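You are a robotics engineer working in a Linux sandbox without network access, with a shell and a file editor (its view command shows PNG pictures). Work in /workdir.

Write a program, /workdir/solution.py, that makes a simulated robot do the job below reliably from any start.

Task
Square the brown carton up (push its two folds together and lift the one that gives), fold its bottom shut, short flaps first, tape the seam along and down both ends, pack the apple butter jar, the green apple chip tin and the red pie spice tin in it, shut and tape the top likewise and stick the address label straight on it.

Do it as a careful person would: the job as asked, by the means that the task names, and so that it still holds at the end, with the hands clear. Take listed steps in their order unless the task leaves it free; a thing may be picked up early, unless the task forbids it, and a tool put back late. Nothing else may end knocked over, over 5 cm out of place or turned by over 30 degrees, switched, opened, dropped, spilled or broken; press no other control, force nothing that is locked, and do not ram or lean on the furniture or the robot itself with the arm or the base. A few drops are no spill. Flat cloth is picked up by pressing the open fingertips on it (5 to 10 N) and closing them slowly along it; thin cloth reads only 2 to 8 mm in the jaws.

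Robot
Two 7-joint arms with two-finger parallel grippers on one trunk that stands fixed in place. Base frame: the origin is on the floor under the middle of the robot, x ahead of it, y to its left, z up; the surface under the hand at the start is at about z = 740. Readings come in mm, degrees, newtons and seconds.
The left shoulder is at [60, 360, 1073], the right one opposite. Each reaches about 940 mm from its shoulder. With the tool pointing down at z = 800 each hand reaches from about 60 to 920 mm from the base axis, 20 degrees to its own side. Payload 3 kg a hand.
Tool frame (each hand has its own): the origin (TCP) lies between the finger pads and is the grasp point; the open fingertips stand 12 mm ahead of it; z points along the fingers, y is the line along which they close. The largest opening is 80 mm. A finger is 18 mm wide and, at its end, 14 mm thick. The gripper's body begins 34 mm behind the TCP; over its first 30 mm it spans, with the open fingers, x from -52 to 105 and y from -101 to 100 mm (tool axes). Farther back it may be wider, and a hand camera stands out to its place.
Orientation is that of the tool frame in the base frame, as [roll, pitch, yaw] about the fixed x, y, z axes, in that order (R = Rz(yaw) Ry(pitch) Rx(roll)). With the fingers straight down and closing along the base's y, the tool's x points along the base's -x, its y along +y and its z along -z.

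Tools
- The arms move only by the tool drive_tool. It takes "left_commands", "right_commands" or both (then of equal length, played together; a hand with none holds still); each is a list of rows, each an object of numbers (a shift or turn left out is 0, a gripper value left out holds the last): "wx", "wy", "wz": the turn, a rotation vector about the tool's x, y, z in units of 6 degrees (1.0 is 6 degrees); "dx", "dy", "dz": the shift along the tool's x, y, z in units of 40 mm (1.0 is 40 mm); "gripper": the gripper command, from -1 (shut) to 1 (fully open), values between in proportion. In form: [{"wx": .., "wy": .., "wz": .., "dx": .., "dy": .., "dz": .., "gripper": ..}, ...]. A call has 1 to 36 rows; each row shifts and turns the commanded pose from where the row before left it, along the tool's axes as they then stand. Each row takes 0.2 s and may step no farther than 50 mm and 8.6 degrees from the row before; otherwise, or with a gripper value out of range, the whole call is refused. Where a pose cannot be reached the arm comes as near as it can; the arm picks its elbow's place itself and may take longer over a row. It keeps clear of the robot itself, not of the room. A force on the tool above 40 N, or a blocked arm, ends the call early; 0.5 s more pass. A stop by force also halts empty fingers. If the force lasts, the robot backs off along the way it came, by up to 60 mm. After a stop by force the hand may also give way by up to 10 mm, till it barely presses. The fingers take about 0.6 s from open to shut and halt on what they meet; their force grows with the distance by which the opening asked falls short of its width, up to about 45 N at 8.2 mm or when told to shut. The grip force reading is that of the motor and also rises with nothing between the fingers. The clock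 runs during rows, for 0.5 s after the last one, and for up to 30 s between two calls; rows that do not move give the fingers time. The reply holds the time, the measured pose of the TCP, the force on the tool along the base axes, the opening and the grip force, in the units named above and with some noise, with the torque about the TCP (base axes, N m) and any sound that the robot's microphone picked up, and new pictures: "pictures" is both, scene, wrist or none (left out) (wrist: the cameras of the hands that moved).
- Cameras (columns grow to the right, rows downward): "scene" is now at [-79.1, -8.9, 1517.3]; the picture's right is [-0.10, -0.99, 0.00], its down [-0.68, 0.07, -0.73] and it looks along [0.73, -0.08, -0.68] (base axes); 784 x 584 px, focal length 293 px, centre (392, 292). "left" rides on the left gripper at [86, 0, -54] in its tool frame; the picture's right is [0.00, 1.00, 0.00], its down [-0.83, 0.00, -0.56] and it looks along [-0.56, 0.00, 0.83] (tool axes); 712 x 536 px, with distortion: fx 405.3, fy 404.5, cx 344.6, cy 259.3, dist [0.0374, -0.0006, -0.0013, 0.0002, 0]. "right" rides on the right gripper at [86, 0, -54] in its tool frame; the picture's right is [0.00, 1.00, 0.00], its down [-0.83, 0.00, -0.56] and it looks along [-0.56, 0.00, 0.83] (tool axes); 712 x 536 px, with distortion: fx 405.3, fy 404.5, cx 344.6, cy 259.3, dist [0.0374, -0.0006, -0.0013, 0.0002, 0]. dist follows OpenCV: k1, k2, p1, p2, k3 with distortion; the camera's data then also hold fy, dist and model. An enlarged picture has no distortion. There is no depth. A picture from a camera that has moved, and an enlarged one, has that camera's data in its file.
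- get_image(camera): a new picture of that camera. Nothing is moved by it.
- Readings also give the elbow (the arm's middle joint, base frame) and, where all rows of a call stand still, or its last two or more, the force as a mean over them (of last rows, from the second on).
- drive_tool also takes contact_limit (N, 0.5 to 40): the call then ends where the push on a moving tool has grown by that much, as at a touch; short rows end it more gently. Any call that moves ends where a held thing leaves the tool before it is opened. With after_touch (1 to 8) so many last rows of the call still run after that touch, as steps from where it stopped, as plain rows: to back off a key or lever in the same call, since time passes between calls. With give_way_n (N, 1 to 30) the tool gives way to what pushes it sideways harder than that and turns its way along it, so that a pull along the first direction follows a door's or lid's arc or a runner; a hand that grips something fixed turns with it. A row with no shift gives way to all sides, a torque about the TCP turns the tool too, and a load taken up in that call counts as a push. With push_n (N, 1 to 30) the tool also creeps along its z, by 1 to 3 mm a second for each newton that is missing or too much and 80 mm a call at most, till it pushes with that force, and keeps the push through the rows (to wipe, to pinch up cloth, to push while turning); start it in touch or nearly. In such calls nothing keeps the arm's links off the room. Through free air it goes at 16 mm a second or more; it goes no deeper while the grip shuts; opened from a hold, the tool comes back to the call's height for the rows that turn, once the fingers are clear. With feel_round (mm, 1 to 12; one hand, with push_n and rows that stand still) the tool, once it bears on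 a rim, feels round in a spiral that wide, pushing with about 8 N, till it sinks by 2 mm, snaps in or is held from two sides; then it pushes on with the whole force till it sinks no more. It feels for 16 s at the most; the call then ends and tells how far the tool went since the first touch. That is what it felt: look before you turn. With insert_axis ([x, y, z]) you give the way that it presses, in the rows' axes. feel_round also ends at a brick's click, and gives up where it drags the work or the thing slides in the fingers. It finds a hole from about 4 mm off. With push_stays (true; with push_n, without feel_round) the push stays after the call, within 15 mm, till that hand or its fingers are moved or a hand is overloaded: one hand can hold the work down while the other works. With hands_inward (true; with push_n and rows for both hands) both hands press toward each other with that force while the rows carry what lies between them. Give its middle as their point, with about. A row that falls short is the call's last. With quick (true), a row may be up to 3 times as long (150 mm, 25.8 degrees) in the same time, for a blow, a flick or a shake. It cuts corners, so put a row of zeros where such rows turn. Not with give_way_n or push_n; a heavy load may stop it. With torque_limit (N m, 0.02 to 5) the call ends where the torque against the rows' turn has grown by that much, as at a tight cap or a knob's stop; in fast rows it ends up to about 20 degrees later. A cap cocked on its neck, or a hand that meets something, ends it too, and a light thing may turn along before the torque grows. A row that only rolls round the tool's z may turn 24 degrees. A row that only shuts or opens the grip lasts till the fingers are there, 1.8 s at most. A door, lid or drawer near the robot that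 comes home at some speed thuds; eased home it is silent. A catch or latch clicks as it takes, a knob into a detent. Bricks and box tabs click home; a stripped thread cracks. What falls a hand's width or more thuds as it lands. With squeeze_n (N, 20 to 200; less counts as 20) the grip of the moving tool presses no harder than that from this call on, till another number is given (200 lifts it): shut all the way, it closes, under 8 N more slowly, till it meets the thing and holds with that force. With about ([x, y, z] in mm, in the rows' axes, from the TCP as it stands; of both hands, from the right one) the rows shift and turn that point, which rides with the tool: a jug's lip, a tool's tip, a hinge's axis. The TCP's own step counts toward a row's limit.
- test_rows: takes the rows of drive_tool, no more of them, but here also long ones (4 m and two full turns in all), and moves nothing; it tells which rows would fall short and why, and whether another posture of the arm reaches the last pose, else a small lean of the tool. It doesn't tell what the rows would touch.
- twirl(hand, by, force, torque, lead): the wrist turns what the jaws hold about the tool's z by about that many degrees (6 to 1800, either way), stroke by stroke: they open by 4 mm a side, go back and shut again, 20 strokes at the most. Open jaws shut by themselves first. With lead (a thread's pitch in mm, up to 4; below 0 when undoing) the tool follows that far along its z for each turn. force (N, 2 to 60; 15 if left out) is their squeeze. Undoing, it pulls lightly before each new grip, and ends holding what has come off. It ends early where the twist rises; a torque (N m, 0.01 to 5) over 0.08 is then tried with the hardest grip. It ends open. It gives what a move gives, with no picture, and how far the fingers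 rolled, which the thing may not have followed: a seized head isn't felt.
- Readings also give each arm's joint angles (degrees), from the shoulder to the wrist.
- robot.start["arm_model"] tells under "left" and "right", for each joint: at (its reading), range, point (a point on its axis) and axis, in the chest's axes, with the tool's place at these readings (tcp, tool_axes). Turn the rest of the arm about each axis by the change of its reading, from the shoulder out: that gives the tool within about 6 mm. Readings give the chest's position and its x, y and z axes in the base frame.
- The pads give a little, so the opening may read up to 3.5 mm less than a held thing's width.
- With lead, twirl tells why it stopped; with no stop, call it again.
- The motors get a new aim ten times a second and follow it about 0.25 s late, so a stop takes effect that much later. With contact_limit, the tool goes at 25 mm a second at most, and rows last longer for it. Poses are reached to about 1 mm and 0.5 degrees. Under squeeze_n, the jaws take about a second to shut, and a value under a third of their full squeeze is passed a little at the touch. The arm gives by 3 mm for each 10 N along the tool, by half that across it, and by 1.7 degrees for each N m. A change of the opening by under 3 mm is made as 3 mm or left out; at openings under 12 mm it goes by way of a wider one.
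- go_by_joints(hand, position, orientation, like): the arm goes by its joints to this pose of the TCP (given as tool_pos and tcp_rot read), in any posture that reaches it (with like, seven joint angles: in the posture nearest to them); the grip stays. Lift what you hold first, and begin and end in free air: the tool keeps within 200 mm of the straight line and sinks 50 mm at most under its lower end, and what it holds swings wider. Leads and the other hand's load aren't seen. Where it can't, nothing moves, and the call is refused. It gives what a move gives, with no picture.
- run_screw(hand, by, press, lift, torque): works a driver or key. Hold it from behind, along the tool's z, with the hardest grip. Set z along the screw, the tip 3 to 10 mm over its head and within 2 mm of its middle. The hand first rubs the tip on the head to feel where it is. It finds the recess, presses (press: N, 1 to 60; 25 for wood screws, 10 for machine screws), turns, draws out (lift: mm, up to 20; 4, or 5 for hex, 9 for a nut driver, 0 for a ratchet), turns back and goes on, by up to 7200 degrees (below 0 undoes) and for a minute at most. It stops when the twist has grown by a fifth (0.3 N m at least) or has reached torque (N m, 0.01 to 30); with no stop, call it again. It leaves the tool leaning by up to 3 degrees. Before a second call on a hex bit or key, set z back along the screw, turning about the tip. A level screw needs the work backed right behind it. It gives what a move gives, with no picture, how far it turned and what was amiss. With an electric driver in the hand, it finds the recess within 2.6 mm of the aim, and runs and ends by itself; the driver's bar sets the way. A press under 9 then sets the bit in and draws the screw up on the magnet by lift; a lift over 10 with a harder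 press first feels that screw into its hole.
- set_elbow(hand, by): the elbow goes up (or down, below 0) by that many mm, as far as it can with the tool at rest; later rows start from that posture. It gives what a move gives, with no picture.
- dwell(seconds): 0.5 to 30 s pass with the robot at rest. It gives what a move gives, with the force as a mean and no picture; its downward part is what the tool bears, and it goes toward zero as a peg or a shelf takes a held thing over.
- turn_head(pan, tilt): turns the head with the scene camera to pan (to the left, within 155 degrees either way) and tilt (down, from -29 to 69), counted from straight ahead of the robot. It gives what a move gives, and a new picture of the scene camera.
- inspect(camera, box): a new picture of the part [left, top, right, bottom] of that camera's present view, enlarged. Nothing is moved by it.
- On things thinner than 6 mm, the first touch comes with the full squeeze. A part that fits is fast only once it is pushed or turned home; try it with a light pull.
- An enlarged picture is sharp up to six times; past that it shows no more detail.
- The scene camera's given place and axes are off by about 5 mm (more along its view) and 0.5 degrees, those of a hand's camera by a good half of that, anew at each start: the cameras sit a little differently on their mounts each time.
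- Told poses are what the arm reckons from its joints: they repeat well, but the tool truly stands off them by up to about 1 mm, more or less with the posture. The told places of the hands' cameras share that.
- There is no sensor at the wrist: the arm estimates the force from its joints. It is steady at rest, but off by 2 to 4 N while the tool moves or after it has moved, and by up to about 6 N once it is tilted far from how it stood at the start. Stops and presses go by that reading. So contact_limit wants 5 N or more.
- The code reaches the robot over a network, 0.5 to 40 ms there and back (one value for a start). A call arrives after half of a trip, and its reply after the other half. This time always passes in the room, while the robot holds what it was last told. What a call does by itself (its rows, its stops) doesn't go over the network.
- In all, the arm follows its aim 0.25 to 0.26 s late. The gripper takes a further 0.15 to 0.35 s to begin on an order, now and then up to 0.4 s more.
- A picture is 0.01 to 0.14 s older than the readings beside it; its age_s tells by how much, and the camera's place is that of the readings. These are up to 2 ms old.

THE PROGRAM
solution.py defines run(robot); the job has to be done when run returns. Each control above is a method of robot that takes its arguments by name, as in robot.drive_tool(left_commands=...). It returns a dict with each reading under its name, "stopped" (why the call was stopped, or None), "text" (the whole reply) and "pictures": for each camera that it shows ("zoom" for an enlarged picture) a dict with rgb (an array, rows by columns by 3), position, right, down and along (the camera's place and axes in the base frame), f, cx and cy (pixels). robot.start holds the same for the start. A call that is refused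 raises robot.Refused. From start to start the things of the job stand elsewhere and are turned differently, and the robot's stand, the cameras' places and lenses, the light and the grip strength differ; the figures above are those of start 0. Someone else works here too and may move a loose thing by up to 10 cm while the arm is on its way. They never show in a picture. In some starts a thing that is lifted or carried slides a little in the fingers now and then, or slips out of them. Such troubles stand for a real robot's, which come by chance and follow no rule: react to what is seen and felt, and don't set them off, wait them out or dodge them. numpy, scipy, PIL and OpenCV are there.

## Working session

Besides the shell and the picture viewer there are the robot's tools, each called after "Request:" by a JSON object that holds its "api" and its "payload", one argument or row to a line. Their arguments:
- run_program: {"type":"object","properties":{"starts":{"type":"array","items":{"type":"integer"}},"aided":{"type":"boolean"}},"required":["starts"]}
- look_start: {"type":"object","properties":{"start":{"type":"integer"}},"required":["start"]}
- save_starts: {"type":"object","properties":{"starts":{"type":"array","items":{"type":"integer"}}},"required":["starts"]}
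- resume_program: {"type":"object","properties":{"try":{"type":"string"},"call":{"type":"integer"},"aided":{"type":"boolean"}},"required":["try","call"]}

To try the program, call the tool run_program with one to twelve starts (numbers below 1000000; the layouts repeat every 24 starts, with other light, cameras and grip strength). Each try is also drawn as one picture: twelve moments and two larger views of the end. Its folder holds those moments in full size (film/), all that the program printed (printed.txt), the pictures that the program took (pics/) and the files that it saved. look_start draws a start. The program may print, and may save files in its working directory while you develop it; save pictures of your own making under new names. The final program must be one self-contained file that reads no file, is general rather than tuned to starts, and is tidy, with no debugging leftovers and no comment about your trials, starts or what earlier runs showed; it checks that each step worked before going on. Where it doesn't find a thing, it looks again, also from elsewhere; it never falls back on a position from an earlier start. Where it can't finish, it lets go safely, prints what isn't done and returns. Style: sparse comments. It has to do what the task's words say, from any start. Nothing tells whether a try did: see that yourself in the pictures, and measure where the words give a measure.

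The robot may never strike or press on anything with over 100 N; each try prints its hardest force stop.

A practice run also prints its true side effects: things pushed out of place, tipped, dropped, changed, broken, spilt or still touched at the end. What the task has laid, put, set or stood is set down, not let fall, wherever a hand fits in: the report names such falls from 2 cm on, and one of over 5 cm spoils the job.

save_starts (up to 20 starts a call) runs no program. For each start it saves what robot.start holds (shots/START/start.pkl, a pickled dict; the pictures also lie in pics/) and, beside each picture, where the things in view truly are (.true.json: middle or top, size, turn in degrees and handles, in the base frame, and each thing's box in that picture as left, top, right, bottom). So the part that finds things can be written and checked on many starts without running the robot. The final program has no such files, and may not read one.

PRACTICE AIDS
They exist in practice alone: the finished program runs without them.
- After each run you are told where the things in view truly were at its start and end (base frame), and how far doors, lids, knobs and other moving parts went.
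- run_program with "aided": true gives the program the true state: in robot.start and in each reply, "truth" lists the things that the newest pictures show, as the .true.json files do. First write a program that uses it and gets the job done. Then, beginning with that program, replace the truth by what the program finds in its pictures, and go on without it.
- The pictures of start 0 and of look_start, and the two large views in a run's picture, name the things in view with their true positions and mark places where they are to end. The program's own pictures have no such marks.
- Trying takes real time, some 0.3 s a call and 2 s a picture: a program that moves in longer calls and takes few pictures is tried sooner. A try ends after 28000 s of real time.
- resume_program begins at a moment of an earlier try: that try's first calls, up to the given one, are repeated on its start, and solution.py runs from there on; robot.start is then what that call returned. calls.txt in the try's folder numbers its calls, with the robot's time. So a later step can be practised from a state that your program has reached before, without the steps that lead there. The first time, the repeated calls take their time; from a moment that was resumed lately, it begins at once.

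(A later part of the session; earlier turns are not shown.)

Request:
{"api": "run_program", "payload": {
  "starts": [178,179,180,181,182,183,184,185,186,187,188,189]
}}

```text
start 178: the program ran to its end; ended at 1006 s after 465 calls; force stops 0; side effects: none; picture: runs/098_start178/film.png
truly, at the start (base frame, mm): brown carton middle [628.0, 76.0, 742.0], turned -72.0 degrees; apple butter jar middle [694.0, 417.0, 773.0], turned -8.0 degrees; brown carton inside top [586.0, 63.0, 813.0], turned -72.0 degrees; green apple chip tin middle [684.0, 279.0, 775.0], turned 80.0 degrees; red pie spice tin middle [550.0, 255.0, 767.0], turned -96.0 degrees; address label middle [689.0, -266.0, 815.0], turned -108.0 degrees; brown carton back bottom flap middle [589.0, -83.0, 751.0], turned to 0.0 degrees (shut 90.0, open 0.0); brown carton back wall middle [671.0, -57.0, 751.0], turned to 178.0 degrees (shut 90.0, open 0.0); label feeder middle [713.0, -274.0, 777.0], turned -108.0 degrees; brown carton back top flap middle [753.0, -30.0, 751.0], turned to 0.0 degrees (shut 90.0, open 0.0); brown carton front bottom flap middle [546.0, 50.0, 742.0], turned to 0.0 degrees (shut 90.0, open 0.0); brown carton left bottom flap middle [540.0, 80.0, 748.0], turned to 0.0 degrees (shut 90.0, open 0.0); brown carton left wall middle [619.0, 105.0, 748.0], turned to 2.0 degrees (shut 90.0, open 0.0); brown carton front top flap middle [710.0, 103.0, 742.0], turned to 0.0 degrees (shut 90.0, open 0.0); brown carton left top flap middle [697.0, 130.0, 748.0], turned to 0.0 degrees (shut 90.0, open 0.0)
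truly, at the end (base frame, mm): brown carton middle [610.0, -59.0, 792.0], turned -179.0 degrees; address label middle [605.0, -14.0, 845.0], turned -88.0 degrees; red tape gun middle [719.0, -475.0, 769.0], turned 21.0 degrees; label feeder middle [713.0, -274.0, 777.0], turned -108.0 degrees
truly, parts that move: brown carton back bottom flap turns from 90 (shut) to 0 (open) degrees: 0 at the start, -14.5 to 90.3 on the way, 90 at the end; brown carton back wall turns from 90 (shut) to 0 (open) degrees: 178 at the start, 45 to 178 on the way, 90.1 at the end; brown carton back top flap turns from 90 (shut) to 0 (open) degrees: 0 at the start, -98.6 to 90.1 on the way, 90 at the end; brown carton front bottom flap turns from 90 (shut) to 0 (open) degrees: 0 at the start, -0.1 to 90.3 on the way, 90 at the end; brown carton left bottom flap turns from 90 (shut) to 0 (open) degrees: 0 at the start, 0 to 110.2 on the way, 89.7 at the end; brown carton left wall turns from 90 (shut) to 0 (open) degrees: 2 at the start, 2 to 135 on the way, 89.9 at the end; brown carton front top flap turns from 90 (shut) to 0 (open) degrees: 0 at the start, -97.4 to 90.1 on the way, 90 at the end; brown carton left top flap turns from 90 (shut) to 0 (open) degrees: 0 at the start, -8.1 to 106.4 on the way, 89.7 at the end
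Trying again: stopped in row 4 (left hand): the held thing left the tool; the commanded pose is now the measured one
The carton is packed, taped and labelled.

start 179: the program ran to its end; ended at 1012 s after 462 calls; force stops 0; side effects: none; picture: runs/098_start179/film.png
truly, at the start (base frame, mm): brown carton middle [587.0, 50.0, 742.0], turned -84.0 degrees; apple butter jar middle [793.0, 208.0, 773.0], turned 122.0 degrees; brown carton inside top [543.0, 45.0, 813.0], turned -84.0 degrees; green apple chip tin middle [754.0, 305.0, 775.0], turned 105.0 degrees; red pie spice tin middle [669.0, 246.0, 767.0], turned -88.0 degrees; address label middle [593.0, -270.0, 815.0], turned -93.0 degrees; brown carton back bottom flap middle [516.0, -98.0, 751.0], turned to 0.0 degrees (shut 90.0, open 0.0); brown carton back wall middle [602.0, -89.0, 751.0], turned to 178.0 degrees (shut 90.0, open 0.0); label feeder middle [619.0, -271.0, 777.0], turned -93.0 degrees; brown carton front bottom flap middle [501.0, 41.0, 742.0], turned to 0.0 degrees (shut 90.0, open 0.0); brown carton back top flap middle [687.0, -81.0, 751.0], turned to 0.0 degrees (shut 90.0, open 0.0); brown carton left bottom flap middle [502.0, 71.0, 748.0], turned to 0.0 degrees (shut 90.0, open 0.0); brown carton left wall middle [584.0, 80.0, 748.0], turned to 2.0 degrees (shut 90.0, open 0.0); brown carton front top flap middle [673.0, 59.0, 742.0], turned to 0.0 degrees (shut 90.0, open 0.0); brown carton left top flap middle [666.0, 88.0, 748.0], turned to 0.0 degrees (shut 90.0, open 0.0)
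truly, at the end (base frame, mm): brown carton middle [609.0, -64.0, 792.0], turned -178.0 degrees; address label middle [604.0, -19.0, 845.0], turned -87.0 degrees; label feeder middle [619.0, -271.0, 777.0], turned -93.0 degrees; red tape gun middle [724.0, -466.0, 769.0], turned 14.0 degrees
truly, parts that move: brown carton back bottom flap turns from 90 (shut) to 0 (open) degrees: 0 at the start, -16.3 to 90.3 on the way, 90 at the end; brown carton back wall turns from 90 (shut) to 0 (open) degrees: 178 at the start, 45 to 178 on the way, 90.2 at the end; brown carton front bottom flap turns from 90 (shut) to 0 (open) degrees: 0 at the start, -0.7 to 90.3 on the way, 90 at the end; brown carton back top flap turns from 90 (shut) to 0 (open) degrees: 0 at the start, -95.5 to 90.1 on the way, 90.1 at the end; brown carton left bottom flap turns from 90 (shut) to 0 (open) degrees: 0 at the start, 0 to 112.6 on the way, 89.7 at the end; brown carton left wall turns from 90 (shut) to 0 (open) degrees: 2 at the start, 2 to 135 on the way, 89.8 at the end; brown carton front top flap turns from 90 (shut) to 0 (open) degrees: 0 at the start, -95.3 to 90.1 on the way, 90 at the end; brown carton left top flap turns from 90 (shut) to 0 (open) degrees: 0 at the start, -8.7 to 107.7 on the way, 89.7 at the end
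The carton is packed, taped and labelled.

start 180: the program ran to its end; ended at 1044 s after 480 calls; force stops 0; side effects: none; picture: runs/098_start180/film.png
truly, at the start (base frame, mm): brown carton middle [638.0, -40.0, 742.0], turned -92.0 degrees; apple butter jar middle [512.0, 133.0, 773.0], turned 94.0 degrees; brown carton inside top [593.0, -39.0, 813.0], turned -92.0 degrees; green apple chip tin middle [830.0, 49.0, 775.0], turned -126.0 degrees; red pie spice tin middle [670.0, 158.0, 767.0], turned -140.0 degrees; address label middle [621.0, -350.0, 815.0], turned -117.0 degrees; label feeder middle [644.0, -362.0, 777.0], turned -117.0 degrees; brown carton right bottom flap middle [551.0, -208.0, 744.0], turned to -0.0 degrees (shut 90.0, open 0.0); brown carton left wall middle [638.0, -10.0, 748.0], turned to 2.0 degrees (shut 90.0, open 0.0); brown carton back bottom flap middle [548.0, -178.0, 751.0], turned to 0.0 degrees (shut 90.0, open 0.0); brown carton left bottom flap middle [556.0, -8.0, 748.0], turned to 0.0 degrees (shut 90.0, open 0.0); brown carton left top flap middle [721.0, -13.0, 748.0], turned to 0.0 degrees (shut 90.0, open 0.0); brown carton back wall middle [634.0, -180.0, 751.0], turned to 178.0 degrees (shut 90.0, open 0.0); brown carton front bottom flap middle [551.0, -38.0, 742.0], turned to 0.0 degrees (shut 90.0, open 0.0); brown carton front top flap middle [724.0, -43.0, 742.0], turned to 0.0 degrees (shut 90.0, open 0.0); brown carton back top flap middle [720.0, -183.0, 751.0], turned to 0.0 degrees (shut 90.0, open 0.0)
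truly, at the end (base frame, mm): brown carton middle [613.0, -57.0, 792.0], turned -178.0 degrees; address label middle [610.0, -14.0, 845.0], turned -88.0 degrees; label feeder middle [645.0, -362.0, 777.0], turned -117.0 degrees; red tape gun middle [740.0, -527.0, 769.0], turned -8.0 degrees
truly, parts that move: brown carton right bottom flap turns from 90 (shut) to 0 (open) degrees: -0 at the start, -0 to 112.2 on the way, 89.8 at the end; brown carton left wall turns from 90 (shut) to 0 (open) degrees: 2 at the start, 2 to 135 on the way, 89.9 at the end; brown carton back bottom flap turns from 90 (shut) to 0 (open) degrees: 0 at the start, -16.2 to 90.3 on the way, 90 at the end; brown carton left bottom flap turns from 90 (shut) to 0 (open) degrees: 0 at the start, 0 to 113 on the way, 89.7 at the end; brown carton left top flap turns from 90 (shut) to 0 (open) degrees: 0 at the start, -9.8 to 104.3 on the way, 89.7 at the end; brown carton back wall turns from 90 (shut) to 0 (open) degrees: 178 at the start, 45 to 178 on the way, 90.1 at the end; brown carton front bottom flap turns from 90 (shut) to 0 (open) degrees: 0 at the start, -0.3 to 90.3 on the way, 90 at the end; brown carton front top flap turns from 90 (shut) to 0 (open) degrees: 0 at the start, -95.2 to 90.2 on the way, 90.1 at the end
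Trying again: the apple butter jar is not where it was
The carton is packed, taped and labelled.

start 181: the program ran to its end; ended at 711 s after 358 calls; force stops 0; side effects: parcel apples on the floor; picture: runs/098_start181/film.png
truly, at the start (base frame, mm): brown carton middle [658.0, 21.0, 742.0], turned -103.0 degrees; apple butter jar middle [680.0, 214.0, 773.0], turned -89.0 degrees; brown carton inside top [615.0, 31.0, 813.0], turned -103.0 degrees; green apple chip tin middle [592.0, 303.0, 775.0], turned -70.0 degrees; red pie spice tin middle [771.0, 303.0, 767.0], turned -12.0 degrees; address label middle [627.0, -298.0, 815.0], turned -109.0 degrees; brown carton back wall middle [627.0, -116.0, 751.0], turned to 178.0 degrees (shut 90.0, open 0.0); brown carton back bottom flap middle [543.0, -97.0, 751.0], turned to 0.0 degrees (shut 90.0, open 0.0); label feeder middle [652.0, -307.0, 777.0], turned -109.0 degrees; brown carton back top flap middle [711.0, -135.0, 751.0], turned to 0.0 degrees (shut 90.0, open 0.0); brown carton front bottom flap middle [574.0, 40.0, 742.0], turned to 0.0 degrees (shut 90.0, open 0.0); brown carton left wall middle [665.0, 50.0, 748.0], turned to 2.0 degrees (shut 90.0, open 0.0); brown carton front top flap middle [742.0, 1.0, 742.0], turned to 0.0 degrees (shut 90.0, open 0.0); brown carton left bottom flap middle [584.0, 68.0, 748.0], turned to 0.0 degrees (shut 90.0, open 0.0); brown carton left top flap middle [745.0, 31.0, 748.0], turned to 0.0 degrees (shut 90.0, open 0.0)
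truly, at the end (base frame, mm): brown carton middle [613.0, -62.0, 792.0], turned -179.0 degrees; apple butter jar middle [671.0, 8.0, 780.0], turned -87.0 degrees; brown carton inside top [612.0, 10.0, 748.0], turned -179.0 degrees; red pie spice tin middle [658.0, 409.0, 767.0], turned 34.0 degrees; address label middle [627.0, -298.0, 815.0], turned -109.0 degrees; label feeder middle [652.0, -307.0, 777.0], turned -109.0 degrees; red tape gun middle [705.0, -523.0, 769.0], turned 31.0 degrees; brown carton back top flap middle [609.0, 109.0, 866.0], turned to -49.6 degrees (shut 90.0, open 0.0); brown carton front top flap middle [614.0, -89.0, 867.0], turned to -48.6 degrees (shut 90.0, open 0.0)
truly, parts that move: brown carton back wall turns from 90 (shut) to 0 (open) degrees: 178 at the start, 45 to 178 on the way, 90.1 at the end; brown carton back bottom flap turns from 90 (shut) to 0 (open) degrees: 0 at the start, -14.1 to 90.1 on the way, 90 at the end; brown carton back top flap turns from 90 (shut) to 0 (open) degrees: 0 at the start, -97.8 to 4.3 on the way, -49.6 at the end; brown carton front bottom flap turns from 90 (shut) to 0 (open) degrees: 0 at the start, -0.3 to 90.1 on the way, 90 at the end; brown carton left wall turns from 90 (shut) to 0 (open) degrees: 2 at the start, 2 to 135 on the way, 89.9 at the end; brown carton front top flap turns from 90 (shut) to 0 (open) degrees: 0 at the start, -96.5 to 1.4 on the way, -48.6 at the end; brown carton left bottom flap turns from 90 (shut) to 0 (open) degrees: 0 at the start, 0 to 109.6 on the way, 89.7 at the end; brown carton left top flap turns from 90 (shut) to 0 (open) degrees: 0 at the start, -8 to 0 on the way, -0.2 at the end
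Trying again: stopped in row 5 (right hand): the held thing left the tool; the commanded pose is now the measured one
Trying again: stopped in row 7 (left hand): the held thing left the tool; the commanded pose is now the measured one
Trying again: the green apple chip tin is not to be seen
Trying again: the green apple chip tin is not to be seen
Trying again: the green apple chip tin is not to be seen
Stopped: the green apple chip tin is not to be seen. Not done: packing the green apple chip tin, packing the red pie spice tin, raising the top flaps, folding the top shut, taping the top, sticking the label on, pressing the label down, putting the tape gun back.

start 182: the program ran to its end; ended at 999 s after 451 calls; force stops 0; side effects: none; picture: runs/098_start182/film.png
truly, at the start (base frame, mm): brown carton middle [629.0, 117.0, 742.0], turned -88.0 degrees; apple butter jar middle [591.0, 453.0, 773.0], turned -112.0 degrees; brown carton inside top [585.0, 115.0, 813.0], turned -88.0 degrees; green apple chip tin middle [558.0, 290.0, 775.0], turned -75.0 degrees; red pie spice tin middle [730.0, 287.0, 767.0], turned 134.0 degrees; address label middle [541.0, -214.0, 815.0], turned -95.0 degrees; label feeder middle [567.0, -217.0, 777.0], turned -95.0 degrees; brown carton back bottom flap middle [548.0, -26.0, 751.0], turned to 0.0 degrees (shut 90.0, open 0.0); brown carton back wall middle [634.0, -23.0, 751.0], turned to 178.0 degrees (shut 90.0, open 0.0); brown carton left bottom flap middle [546.0, 144.0, 748.0], turned to 0.0 degrees (shut 90.0, open 0.0); brown carton back top flap middle [720.0, -20.0, 751.0], turned to 0.0 degrees (shut 90.0, open 0.0); brown carton front bottom flap middle [543.0, 114.0, 742.0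], turned to 0.0 degrees (shut 90.0, open 0.0); brown carton left wall middle [628.0, 147.0, 748.0], turned to 2.0 degrees (shut 90.0, open 0.0); brown carton left top flap middle [711.0, 150.0, 748.0], turned to 0.0 degrees (shut 90.0, open 0.0); brown carton front top flap middle [716.0, 120.0, 742.0], turned to 0.0 degrees (shut 90.0, open 0.0)
truly, at the end (base frame, mm): brown carton middle [607.0, -59.0, 792.0], turned -177.0 degrees; address label middle [604.0, -17.0, 845.0], turned -88.0 degrees; label feeder middle [567.0, -217.0, 777.0], turned -95.0 degrees
truly, parts that move: brown carton back bottom flap turns from 90 (shut) to 0 (open) degrees: 0 at the start, -15.7 to 90.3 on the way, 90 at the end; brown carton back wall turns from 90 (shut) to 0 (open) degrees: 178 at the start, 45 to 178 on the way, 90.1 at the end; brown carton left bottom flap turns from 90 (shut) to 0 (open) degrees: 0 at the start, 0 to 110.4 on the way, 89.7 at the end; brown carton back top flap turns from 90 (shut) to 0 (open) degrees: 0 at the start, -95.9 to 90.3 on the way, 90.2 at the end; brown carton front bottom flap turns from 90 (shut) to 0 (open) degrees: 0 at the start, -0.3 to 90.3 on the way, 90 at the end; brown carton left wall turns from 90 (shut) to 0 (open) degrees: 2 at the start, 2 to 135 on the way, 89.9 at the end; brown carton left top flap turns from 90 (shut) to 0 (open) degrees: 0 at the start, -9.8 to 107.8 on the way, 89.9 at the end; brown carton front top flap turns from 90 (shut) to 0 (open) degrees: 0 at the start, -96.7 to 90.3 on the way, 90.2 at the end
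The carton is packed, taped and labelled.

start 183: the program ran to its end; ended at 1048 s after 475 calls; force stops 1, the hardest at 40 N; side effects: none; picture: runs/098_start183/film.png
truly, at the start (base frame, mm): brown carton middle [666.0, -47.0, 742.0], turned -100.0 degrees; apple butter jar middle [575.0, 115.0, 773.0], turned 104.0 degrees; brown carton inside top [622.0, -39.0, 813.0], turned -100.0 degrees; green apple chip tin middle [836.0, 120.0, 775.0], turned -22.0 degrees; red pie spice tin middle [704.0, 114.0, 767.0], turned -105.0 degrees; address label middle [592.0, -377.0, 815.0], turned -98.0 degrees; brown carton back bottom flap middle [556.0, -169.0, 751.0], turned to 0.0 degrees (shut 90.0, open 0.0); brown carton back wall middle [641.0, -185.0, 751.0], turned to 178.0 degrees (shut 90.0, open 0.0); label feeder middle [618.0, -381.0, 777.0], turned -98.0 degrees; brown carton back top flap middle [726.0, -200.0, 751.0], turned to 0.0 degrees (shut 90.0, open 0.0); brown carton front bottom flap middle [581.0, -32.0, 742.0], turned to 0.0 degrees (shut 90.0, open 0.0); brown carton left bottom flap middle [591.0, -3.0, 748.0], turned to 0.0 degrees (shut 90.0, open 0.0); brown carton left wall middle [672.0, -18.0, 748.0], turned to 2.0 degrees (shut 90.0, open 0.0); brown carton front top flap middle [751.0, -63.0, 742.0], turned to 0.0 degrees (shut 90.0, open 0.0); brown carton left top flap middle [753.0, -32.0, 748.0], turned to 0.0 degrees (shut 90.0, open 0.0)
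truly, at the end (base frame, mm): brown carton middle [612.0, -61.0, 792.0], turned -179.0 degrees; address label middle [609.0, -17.0, 845.0], turned -90.0 degrees; label feeder middle [618.0, -381.0, 777.0], turned -98.0 degrees
truly, parts that move: brown carton back bottom flap turns from 90 (shut) to 0 (open) degrees: 0 at the start, -15 to 90.3 on the way, 90 at the end; brown carton back wall turns from 90 (shut) to 0 (open) degrees: 178 at the start, 45 to 178 on the way, 90.1 at the end; brown carton back top flap turns from 90 (shut) to 0 (open) degrees: 0 at the start, -97.5 to 90.1 on the way, 90.1 at the end; brown carton front bottom flap turns from 90 (shut) to 0 (open) degrees: 0 at the start, -0.3 to 90.3 on the way, 90 at the end; brown carton left bottom flap turns from 90 (shut) to 0 (open) degrees: 0 at the start, -0.3 to 113 on the way, 89.7 at the end; brown carton left wall turns from 90 (shut) to 0 (open) degrees: 2 at the start, 2 to 135 on the way, 89.9 at the end; brown carton front top flap turns from 90 (shut) to 0 (open) degrees: 0 at the start, -97.7 to 90.1 on the way, 90.1 at the end; brown carton left top flap turns from 90 (shut) to 0 (open) degrees: 0 at the start, -8.2 to 107.5 on the way, 89.8 at the end
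Trying again: stopped in row 8 (left hand): the force on the tool passed its limit at 40 N (the readings are from after the stop); the commanded pose is now the measured one
The carton is packed, taped and labelled.

start 184: the program ran to its end; ended at 1080 s after 488 calls; force stops 0; side effects: none; picture: runs/098_start184/film.png
truly, at the start (base frame, mm): brown carton middle [711.0, 101.0, 742.0], turned -84.0 degrees; apple butter jar middle [846.0, 228.0, 773.0], turned -155.0 degrees; brown carton inside top [667.0, 97.0, 813.0], turned -84.0 degrees; green apple chip tin middle [938.0, 204.0, 775.0], turned -84.0 degrees; red pie spice tin middle [683.0, 299.0, 767.0], turned -57.0 degrees; address label middle [699.0, -251.0, 815.0], turned -91.0 degrees; label feeder middle [725.0, -251.0, 777.0], turned -91.0 degrees; brown carton right bottom flap middle [648.0, -77.0, 744.0], turned to -0.0 degrees (shut 90.0, open 0.0); brown carton back bottom flap middle [641.0, -47.0, 751.0], turned to 0.0 degrees (shut 90.0, open 0.0); brown carton right wall middle [730.0, -68.0, 744.0], turned to 2.0 degrees (shut 90.0, open 0.0); brown carton back wall middle [726.0, -38.0, 751.0], turned to 178.0 degrees (shut 90.0, open 0.0); brown carton right top flap middle [812.0, -59.0, 744.0], turned to -0.0 degrees (shut 90.0, open 0.0); brown carton back top flap middle [812.0, -29.0, 751.0], turned to 0.0 degrees (shut 90.0, open 0.0); brown carton left bottom flap middle [626.0, 122.0, 748.0], turned to 0.0 degrees (shut 90.0, open 0.0); brown carton front bottom flap middle [626.0, 92.0, 742.0], turned to 0.0 degrees (shut 90.0, open 0.0); brown carton left wall middle [708.0, 131.0, 748.0], turned to 2.0 degrees (shut 90.0, open 0.0)
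truly, at the end (base frame, mm): brown carton middle [646.0, -88.0, 792.0], turned 179.0 degrees; address label middle [649.0, -44.0, 845.0], turned -92.0 degrees; red tape gun middle [755.0, -458.0, 769.0], turned -2.0 degrees; label feeder middle [725.0, -251.0, 777.0], turned -91.0 degrees
truly, parts that move: brown carton right bottom flap turns from 90 (shut) to 0 (open) degrees: -0 at the start, -0 to 112.1 on the way, 89.7 at the end; brown carton back bottom flap turns from 90 (shut) to 0 (open) degrees: 0 at the start, -14.8 to 90.3 on the way, 90 at the end; brown carton right wall turns from 90 (shut) to 0 (open) degrees: 2 at the start, 2 to 91.3 on the way, 89.9 at the end; brown carton back wall turns from 90 (shut) to 0 (open) degrees: 178 at the start, 45 to 178 on the way, 90.1 at the end; brown carton right top flap turns from 90 (shut) to 0 (open) degrees: -0 at the start, -0 to 106.6 on the way, 89.7 at the end; brown carton back top flap turns from 90 (shut) to 0 (open) degrees: 0 at the start, -96.7 to 90.1 on the way, 90 at the end; brown carton left bottom flap turns from 90 (shut) to 0 (open) degrees: 0 at the start, 0 to 112.7 on the way, 89.7 at the end; brown carton front bottom flap turns from 90 (shut) to 0 (open) degrees: 0 at the start, 0 to 90.3 on the way, 90 at the end
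Trying again: the fold does not give
Trying again: stopped in row 5 (right hand): the held thing left the tool; the commanded pose is now the measured one
Trying again: stopped in row 36 (right hand): the held thing left the tool; the commanded pose is now the measured one
The carton is packed, taped and labelled.

start 185: the program ran to its end; ended at 1015 s after 460 calls; force stops 0; side effects: none; picture: runs/098_start185/film.png
truly, at the start (base frame, mm): brown carton middle [636.0, -3.0, 742.0], turned -76.0 degrees; apple butter jar middle [648.0, 185.0, 773.0], turned -136.0 degrees; brown carton inside top [593.0, -13.0, 813.0], turned -76.0 degrees; green apple chip tin middle [756.0, 235.0, 775.0], turned 78.0 degrees; red pie spice tin middle [729.0, 315.0, 767.0], turned 129.0 degrees; address label middle [574.0, -333.0, 815.0], turned -79.0 degrees; brown carton back bottom flap middle [586.0, -159.0, 751.0], turned to 0.0 degrees (shut 90.0, open 0.0); label feeder middle [600.0, -328.0, 777.0], turned -79.0 degrees; brown carton back wall middle [669.0, -139.0, 751.0], turned to 178.0 degrees (shut 90.0, open 0.0); brown carton front bottom flap middle [553.0, -23.0, 742.0], turned to 0.0 degrees (shut 90.0, open 0.0); brown carton left bottom flap middle [549.0, 7.0, 748.0], turned to 0.0 degrees (shut 90.0, open 0.0); brown carton left wall middle [629.0, 27.0, 748.0], turned to 2.0 degrees (shut 90.0, open 0.0); brown carton left top flap middle [709.0, 46.0, 748.0], turned to 0.0 degrees (shut 90.0, open 0.0); brown carton back top flap middle [753.0, -118.0, 751.0], turned to 0.0 degrees (shut 90.0, open 0.0); brown carton front top flap middle [720.0, 18.0, 742.0], turned to 0.0 degrees (shut 90.0, open 0.0)
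truly, at the end (base frame, mm): brown carton middle [606.0, -54.0, 792.0], turned -179.0 degrees; address label middle [604.0, -13.0, 845.0], turned -90.0 degrees; label feeder middle [600.0, -328.0, 777.0], turned -79.0 degrees
truly, parts that move: brown carton back bottom flap turns from 90 (shut) to 0 (open) degrees: 0 at the start, -14.2 to 90.1 on the way, 90 at the end; brown carton back wall turns from 90 (shut) to 0 (open) degrees: 178 at the start, 45 to 178 on the way, 90.1 at the end; brown carton front bottom flap turns from 90 (shut) to 0 (open) degrees: 0 at the start, -0.1 to 90.1 on the way, 90 at the end; brown carton left bottom flap turns from 90 (shut) to 0 (open) degrees: 0 at the start, 0 to 112.3 on the way, 89.7 at the end; brown carton left wall turns from 90 (shut) to 0 (open) degrees: 2 at the start, 2 to 135 on the way, 89.9 at the end; brown carton left top flap turns from 90 (shut) to 0 (open) degrees: 0 at the start, -8.2 to 107.9 on the way, 89.9 at the end; brown carton back top flap turns from 90 (shut) to 0 (open) degrees: 0 at the start, -98.4 to 90.3 on the way, 90.3 at the end; brown carton front top flap turns from 90 (shut) to 0 (open) degrees: 0 at the start, -97.9 to 90.3 on the way, 90.2 at the end
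Trying again: stopped in row 12 (right hand): the held thing left the tool; the commanded pose is now the measured one
Trying again: a pose was out of reach
Trying again: a pose was out of reach
Stopped: a pose was out of reach. Not done: putting the tape gun back.

start 186: the program ran to its end; ended at 1126 s after 529 calls; force stops 0; side effects: none; picture: runs/098_start186/film.png
truly, at the start (base frame, mm): brown carton middle [653.0, 60.0, 742.0], turned -101.0 degrees; apple butter jar middle [633.0, 248.0, 773.0], turned 1.0 degrees; brown carton inside top [609.0, 69.0, 813.0], turned -101.0 degrees; green apple chip tin middle [718.0, 233.0, 775.0], turned -60.0 degrees; red pie spice tin middle [753.0, 317.0, 767.0], turned 108.0 degrees; address label middle [566.0, -320.0, 815.0], turned -101.0 degrees; label feeder middle [592.0, -325.0, 777.0], turned -101.0 degrees; brown carton right wall middle [621.0, -107.0, 744.0], turned to 2.0 degrees (shut 90.0, open 0.0); brown carton back wall middle [627.0, -77.0, 751.0], turned to 178.0 degrees (shut 90.0, open 0.0); brown carton right bottom flap middle [540.0, -91.0, 744.0], turned to -0.0 degrees (shut 90.0, open 0.0); brown carton right top flap middle [702.0, -122.0, 744.0], turned to -0.0 degrees (shut 90.0, open 0.0); brown carton back bottom flap middle [542.0, -61.0, 751.0], turned to 0.0 degrees (shut 90.0, open 0.0); brown carton back top flap middle [712.0, -93.0, 751.0], turned to 0.0 degrees (shut 90.0, open 0.0); red tape gun middle [809.0, -395.0, 769.0], turned -1.0 degrees; brown carton left bottom flap middle [578.0, 105.0, 748.0], turned to 0.0 degrees (shut 90.0, open 0.0); brown carton front bottom flap middle [568.0, 77.0, 742.0], turned to 0.0 degrees (shut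 90.0, open 0.0)
truly, at the end (base frame, mm): brown carton middle [603.0, -57.0, 792.0], turned -178.0 degrees; address label middle [601.0, -14.0, 845.0], turned -88.0 degrees; label feeder middle [592.0, -325.0, 777.0], turned -101.0 degrees
truly, parts that move: brown carton right wall turns from 90 (shut) to 0 (open) degrees: 2 at the start, 2 to 135 on the way, 89.9 at the end; brown carton back wall turns from 90 (shut) to 0 (open) degrees: 178 at the start, 45 to 178 on the way, 90.1 at the end; brown carton right bottom flap turns from 90 (shut) to 0 (open) degrees: -0 at the start, -0 to 111.7 on the way, 89.7 at the end; brown carton right top flap turns from 90 (shut) to 0 (open) degrees: -0 at the start, -1.3 to 105.1 on the way, 89.9 at the end; brown carton back bottom flap turns from 90 (shut) to 0 (open) degrees: 0 at the start, -14.7 to 90.1 on the way, 90 at the end; brown carton back top flap turns from 90 (shut) to 0 (open) degrees: 0 at the start, -97.9 to 90.3 on the way, 90.3 at the end; brown carton left bottom flap turns from 90 (shut) to 0 (open) degrees: 0 at the start, 0 to 110.5 on the way, 89.7 at the end; brown carton front bottom flap turns from 90 (shut) to 0 (open) degrees: 0 at the start, -0.3 to 90.2 on the way, 90 at the end
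Trying again: stopped in row 8 (left hand): the held thing left the tool; the commanded pose is now the measured one
Trying again: stopped in row 5 (left hand): the held thing left the tool; the commanded pose is now the measured one
Trying again: stopped in row 10 (left hand): the held thing left the tool; the commanded pose is now the measured one
Trying again: stopped in row 8 (left hand): the held thing left the tool; the commanded pose is now the measured one
The carton is packed, taped and labelled.

start 187: the program ran to its end; ended at 979 s after 451 calls; force stops 0; side effects: none; picture: runs/098_start187/film.png
truly, at the start (base frame, mm): brown carton middle [669.0, -2.0, 742.0], turned -99.0 degrees; apple butter jar middle [646.0, 189.0, 773.0], turned -124.0 degrees; brown carton inside top [625.0, 5.0, 813.0], turned -99.0 degrees; green apple chip tin middle [734.0, 291.0, 775.0], turned 37.0 degrees; red pie spice tin middle [800.0, 183.0, 767.0], turned -45.0 degrees; address label middle [673.0, -333.0, 815.0], turned -75.0 degrees; brown carton back bottom flap middle [562.0, -127.0, 751.0], turned to 0.0 degrees (shut 90.0, open 0.0); brown carton back wall middle [647.0, -140.0, 751.0], turned to 178.0 degrees (shut 90.0, open 0.0); label feeder middle [698.0, -326.0, 777.0], turned -75.0 degrees; brown carton back top flap middle [733.0, -153.0, 751.0], turned to 0.0 degrees (shut 90.0, open 0.0); brown carton front bottom flap middle [584.0, 12.0, 742.0], turned to 0.0 degrees (shut 90.0, open 0.0); brown carton left bottom flap middle [592.0, 41.0, 748.0], turned to 0.0 degrees (shut 90.0, open 0.0); brown carton left wall middle [674.0, 28.0, 748.0], turned to 2.0 degrees (shut 90.0, open 0.0); brown carton front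 top flap middle [754.0, -15.0, 742.0], turned to 0.0 degrees (shut 90.0, open 0.0); brown carton left top flap middle [755.0, 15.0, 748.0], turned to 0.0 degrees (shut 90.0, open 0.0); red tape gun middle [702.0, -503.0, 769.0], turned -11.0 degrees
truly, at the end (base frame, mm): brown carton middle [614.0, -63.0, 792.0], turned -178.0 degrees; address label middle [609.0, -19.0, 845.0], turned -88.0 degrees; label feeder middle [698.0, -326.0, 777.0], turned -75.0 degrees; red tape gun middle [701.0, -514.0, 769.0], turned -12.0 degrees
truly, parts that move: brown carton back bottom flap turns from 90 (shut) to 0 (open) degrees: 0 at the start, -13.4 to 90.3 on the way, 90 at the end; brown carton back wall turns from 90 (shut) to 0 (open) degrees: 178 at the start, 45 to 178 on the way, 90.1 at the end; brown carton back top flap turns from 90 (shut) to 0 (open) degrees: 0 at the start, -96.8 to 90.3 on the way, 90.3 at the end; brown carton front bottom flap turns from 90 (shut) to 0 (open) degrees: 0 at the start, -0.3 to 90.3 on the way, 90 at the end; brown carton left bottom flap turns from 90 (shut) to 0 (open) degrees: 0 at the start, 0 to 112.6 on the way, 89.7 at the end; brown carton left wall turns from 90 (shut) to 0 (open) degrees: 2 at the start, 2 to 135 on the way, 89.9 at the end; brown carton front top flap turns from 90 (shut) to 0 (open) degrees: 0 at the start, -97.5 to 90.3 on the way, 90.3 at the end; brown carton left top flap turns from 90 (shut) to 0 (open) degrees: 0 at the start, -7.6 to 107.2 on the way, 89.9 at the end
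The carton is packed, taped and labelled.

start 188: the program ran to its end; ended at 1068 s after 487 calls; force stops 0; side effects: none; picture: runs/098_start188/film.png
truly, at the start (base frame, mm): brown carton middle [708.0, 52.0, 742.0], turned -86.0 degrees; apple butter jar middle [609.0, 210.0, 773.0], turned 110.0 degrees; brown carton inside top [663.0, 49.0, 813.0], turned -86.0 degrees; green apple chip tin middle [803.0, 371.0, 775.0], turned -131.0 degrees; red pie spice tin middle [904.0, 62.0, 767.0], turned -176.0 degrees; address label middle [774.0, -282.0, 815.0], turned -71.0 degrees; brown carton back bottom flap middle [631.0, -94.0, 751.0], turned to 0.0 degrees (shut 90.0, open 0.0); brown carton back wall middle [717.0, -88.0, 751.0], turned to 178.0 degrees (shut 90.0, open 0.0); brown carton front bottom flap middle [622.0, 46.0, 742.0], turned to 0.0 degrees (shut 90.0, open 0.0); brown carton left bottom flap middle [623.0, 76.0, 748.0], turned to 0.0 degrees (shut 90.0, open 0.0); label feeder middle [799.0, -274.0, 777.0], turned -71.0 degrees; brown carton back top flap middle [804.0, -82.0, 751.0], turned to 0.0 degrees (shut 90.0, open 0.0); brown carton left wall middle [706.0, 82.0, 748.0], turned to 2.0 degrees (shut 90.0, open 0.0); brown carton front top flap middle [794.0, 58.0, 742.0], turned to 0.0 degrees (shut 90.0, open 0.0); brown carton left top flap middle [788.0, 88.0, 748.0], turned to 0.0 degrees (shut 90.0, open 0.0)
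truly, at the end (base frame, mm): brown carton middle [645.0, -85.0, 792.0], turned 177.0 degrees; address label middle [644.0, -39.0, 845.0], turned -93.0 degrees
truly, parts that move: brown carton back bottom flap turns from 90 (shut) to 0 (open) degrees: 0 at the start, -14 to 90.2 on the way, 90 at the end; brown carton back wall turns from 90 (shut) to 0 (open) degrees: 178 at the start, 45 to 178 on the way, 90.1 at the end; brown carton front bottom flap turns from 90 (shut) to 0 (open) degrees: 0 at the start, -0.1 to 90.3 on the way, 90 at the end; brown carton left bottom flap turns from 90 (shut) to 0 (open) degrees: 0 at the start, 0 to 111.2 on the way, 89.7 at the end; brown carton back top flap turns from 90 (shut) to 0 (open) degrees: 0 at the start, -97.4 to 90.3 on the way, 90.3 at the end; brown carton left wall turns from 90 (shut) to 0 (open) degrees: 2 at the start, 2 to 135 on the way, 89.9 at the end; brown carton front top flap turns from 90 (shut) to 0 (open) degrees: 0 at the start, -96.8 to 90.3 on the way, 90.3 at the end; brown carton left top flap turns from 90 (shut) to 0 (open) degrees: 0 at the start, -8.1 to 107 on the way, 89.9 at the end
Trying again: stopped in row 15 (left hand): the held thing left the tool; the commanded pose is now the measured one
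Trying again: stopped in row 5 (right hand): the held thing left the tool; the commanded pose is now the measured one
The carton is packed, taped and labelled.

start 189: the program ran to its end; ended at 1007 s after 453 calls; force stops 0; side effects: none; picture: runs/098_start189/film.png
truly, at the start (base frame, mm): brown carton middle [723.0, 56.0, 742.0], turned -106.0 degrees; apple butter jar middle [641.0, 225.0, 773.0], turned 57.0 degrees; brown carton inside top [680.0, 69.0, 813.0], turned -106.0 degrees; green apple chip tin middle [636.0, 363.0, 775.0], turned -135.0 degrees; red pie spice tin middle [826.0, 273.0, 767.0], turned 46.0 degrees; address label middle [706.0, -255.0, 815.0], turned -115.0 degrees; label feeder middle [729.0, -266.0, 777.0], turned -115.0 degrees; brown carton right bottom flap middle [596.0, -84.0, 744.0], turned to -0.0 degrees (shut 90.0, open 0.0); brown carton right wall middle [675.0, -107.0, 744.0], turned to 2.0 degrees (shut 90.0, open 0.0); brown carton back bottom flap middle [600.0, -54.0, 751.0], turned to 0.0 degrees (shut 90.0, open 0.0); brown carton back wall middle [683.0, -78.0, 751.0], turned to 178.0 degrees (shut 90.0, open 0.0); brown carton back top flap middle [766.0, -102.0, 751.0], turned to 0.0 degrees (shut 90.0, open 0.0); brown carton front bottom flap middle [640.0, 80.0, 742.0], turned to 0.0 degrees (shut 90.0, open 0.0); brown carton left bottom flap middle [652.0, 108.0, 748.0], turned to 0.0 degrees (shut 90.0, open 0.0); brown carton left wall middle [731.0, 85.0, 748.0], turned to 2.0 degrees (shut 90.0, open 0.0); brown carton front top flap middle [805.0, 32.0, 742.0], turned to 0.0 degrees (shut 90.0, open 0.0)
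truly, at the end (base frame, mm): brown carton middle [637.0, -82.0, 792.0], turned 179.0 degrees; address label middle [636.0, -39.0, 845.0], turned -92.0 degrees; label feeder middle [729.0, -266.0, 777.0], turned -115.0 degrees
truly, parts that move: brown carton right bottom flap turns from 90 (shut) to 0 (open) degrees: -0 at the start, -0 to 111.8 on the way, 89.7 at the end; brown carton right wall turns from 90 (shut) to 0 (open) degrees: 2 at the start, 2 to 135 on the way, 89.9 at the end; brown carton back bottom flap turns from 90 (shut) to 0 (open) degrees: 0 at the start, -15 to 90.3 on the way, 90 at the end; brown carton back wall turns from 90 (shut) to 0 (open) degrees: 178 at the start, 45 to 178 on the way, 90.1 at the end; brown carton back top flap turns from 90 (shut) to 0 (open) degrees: 0 at the start, -97.7 to 90.1 on the way, 90 at the end; brown carton front bottom flap turns from 90 (shut) to 0 (open) degrees: 0 at the start, -0.4 to 90.3 on the way, 90 at the end; brown carton left bottom flap turns from 90 (shut) to 0 (open) degrees: 0 at the start, 0 to 110.4 on the way, 89.7 at the end; brown carton left wall turns from 90 (shut) to 0 (open) degrees: 2 at the start, 2 to 135 on the way, 89.9 at the end
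The carton is packed, taped and labelled.
```

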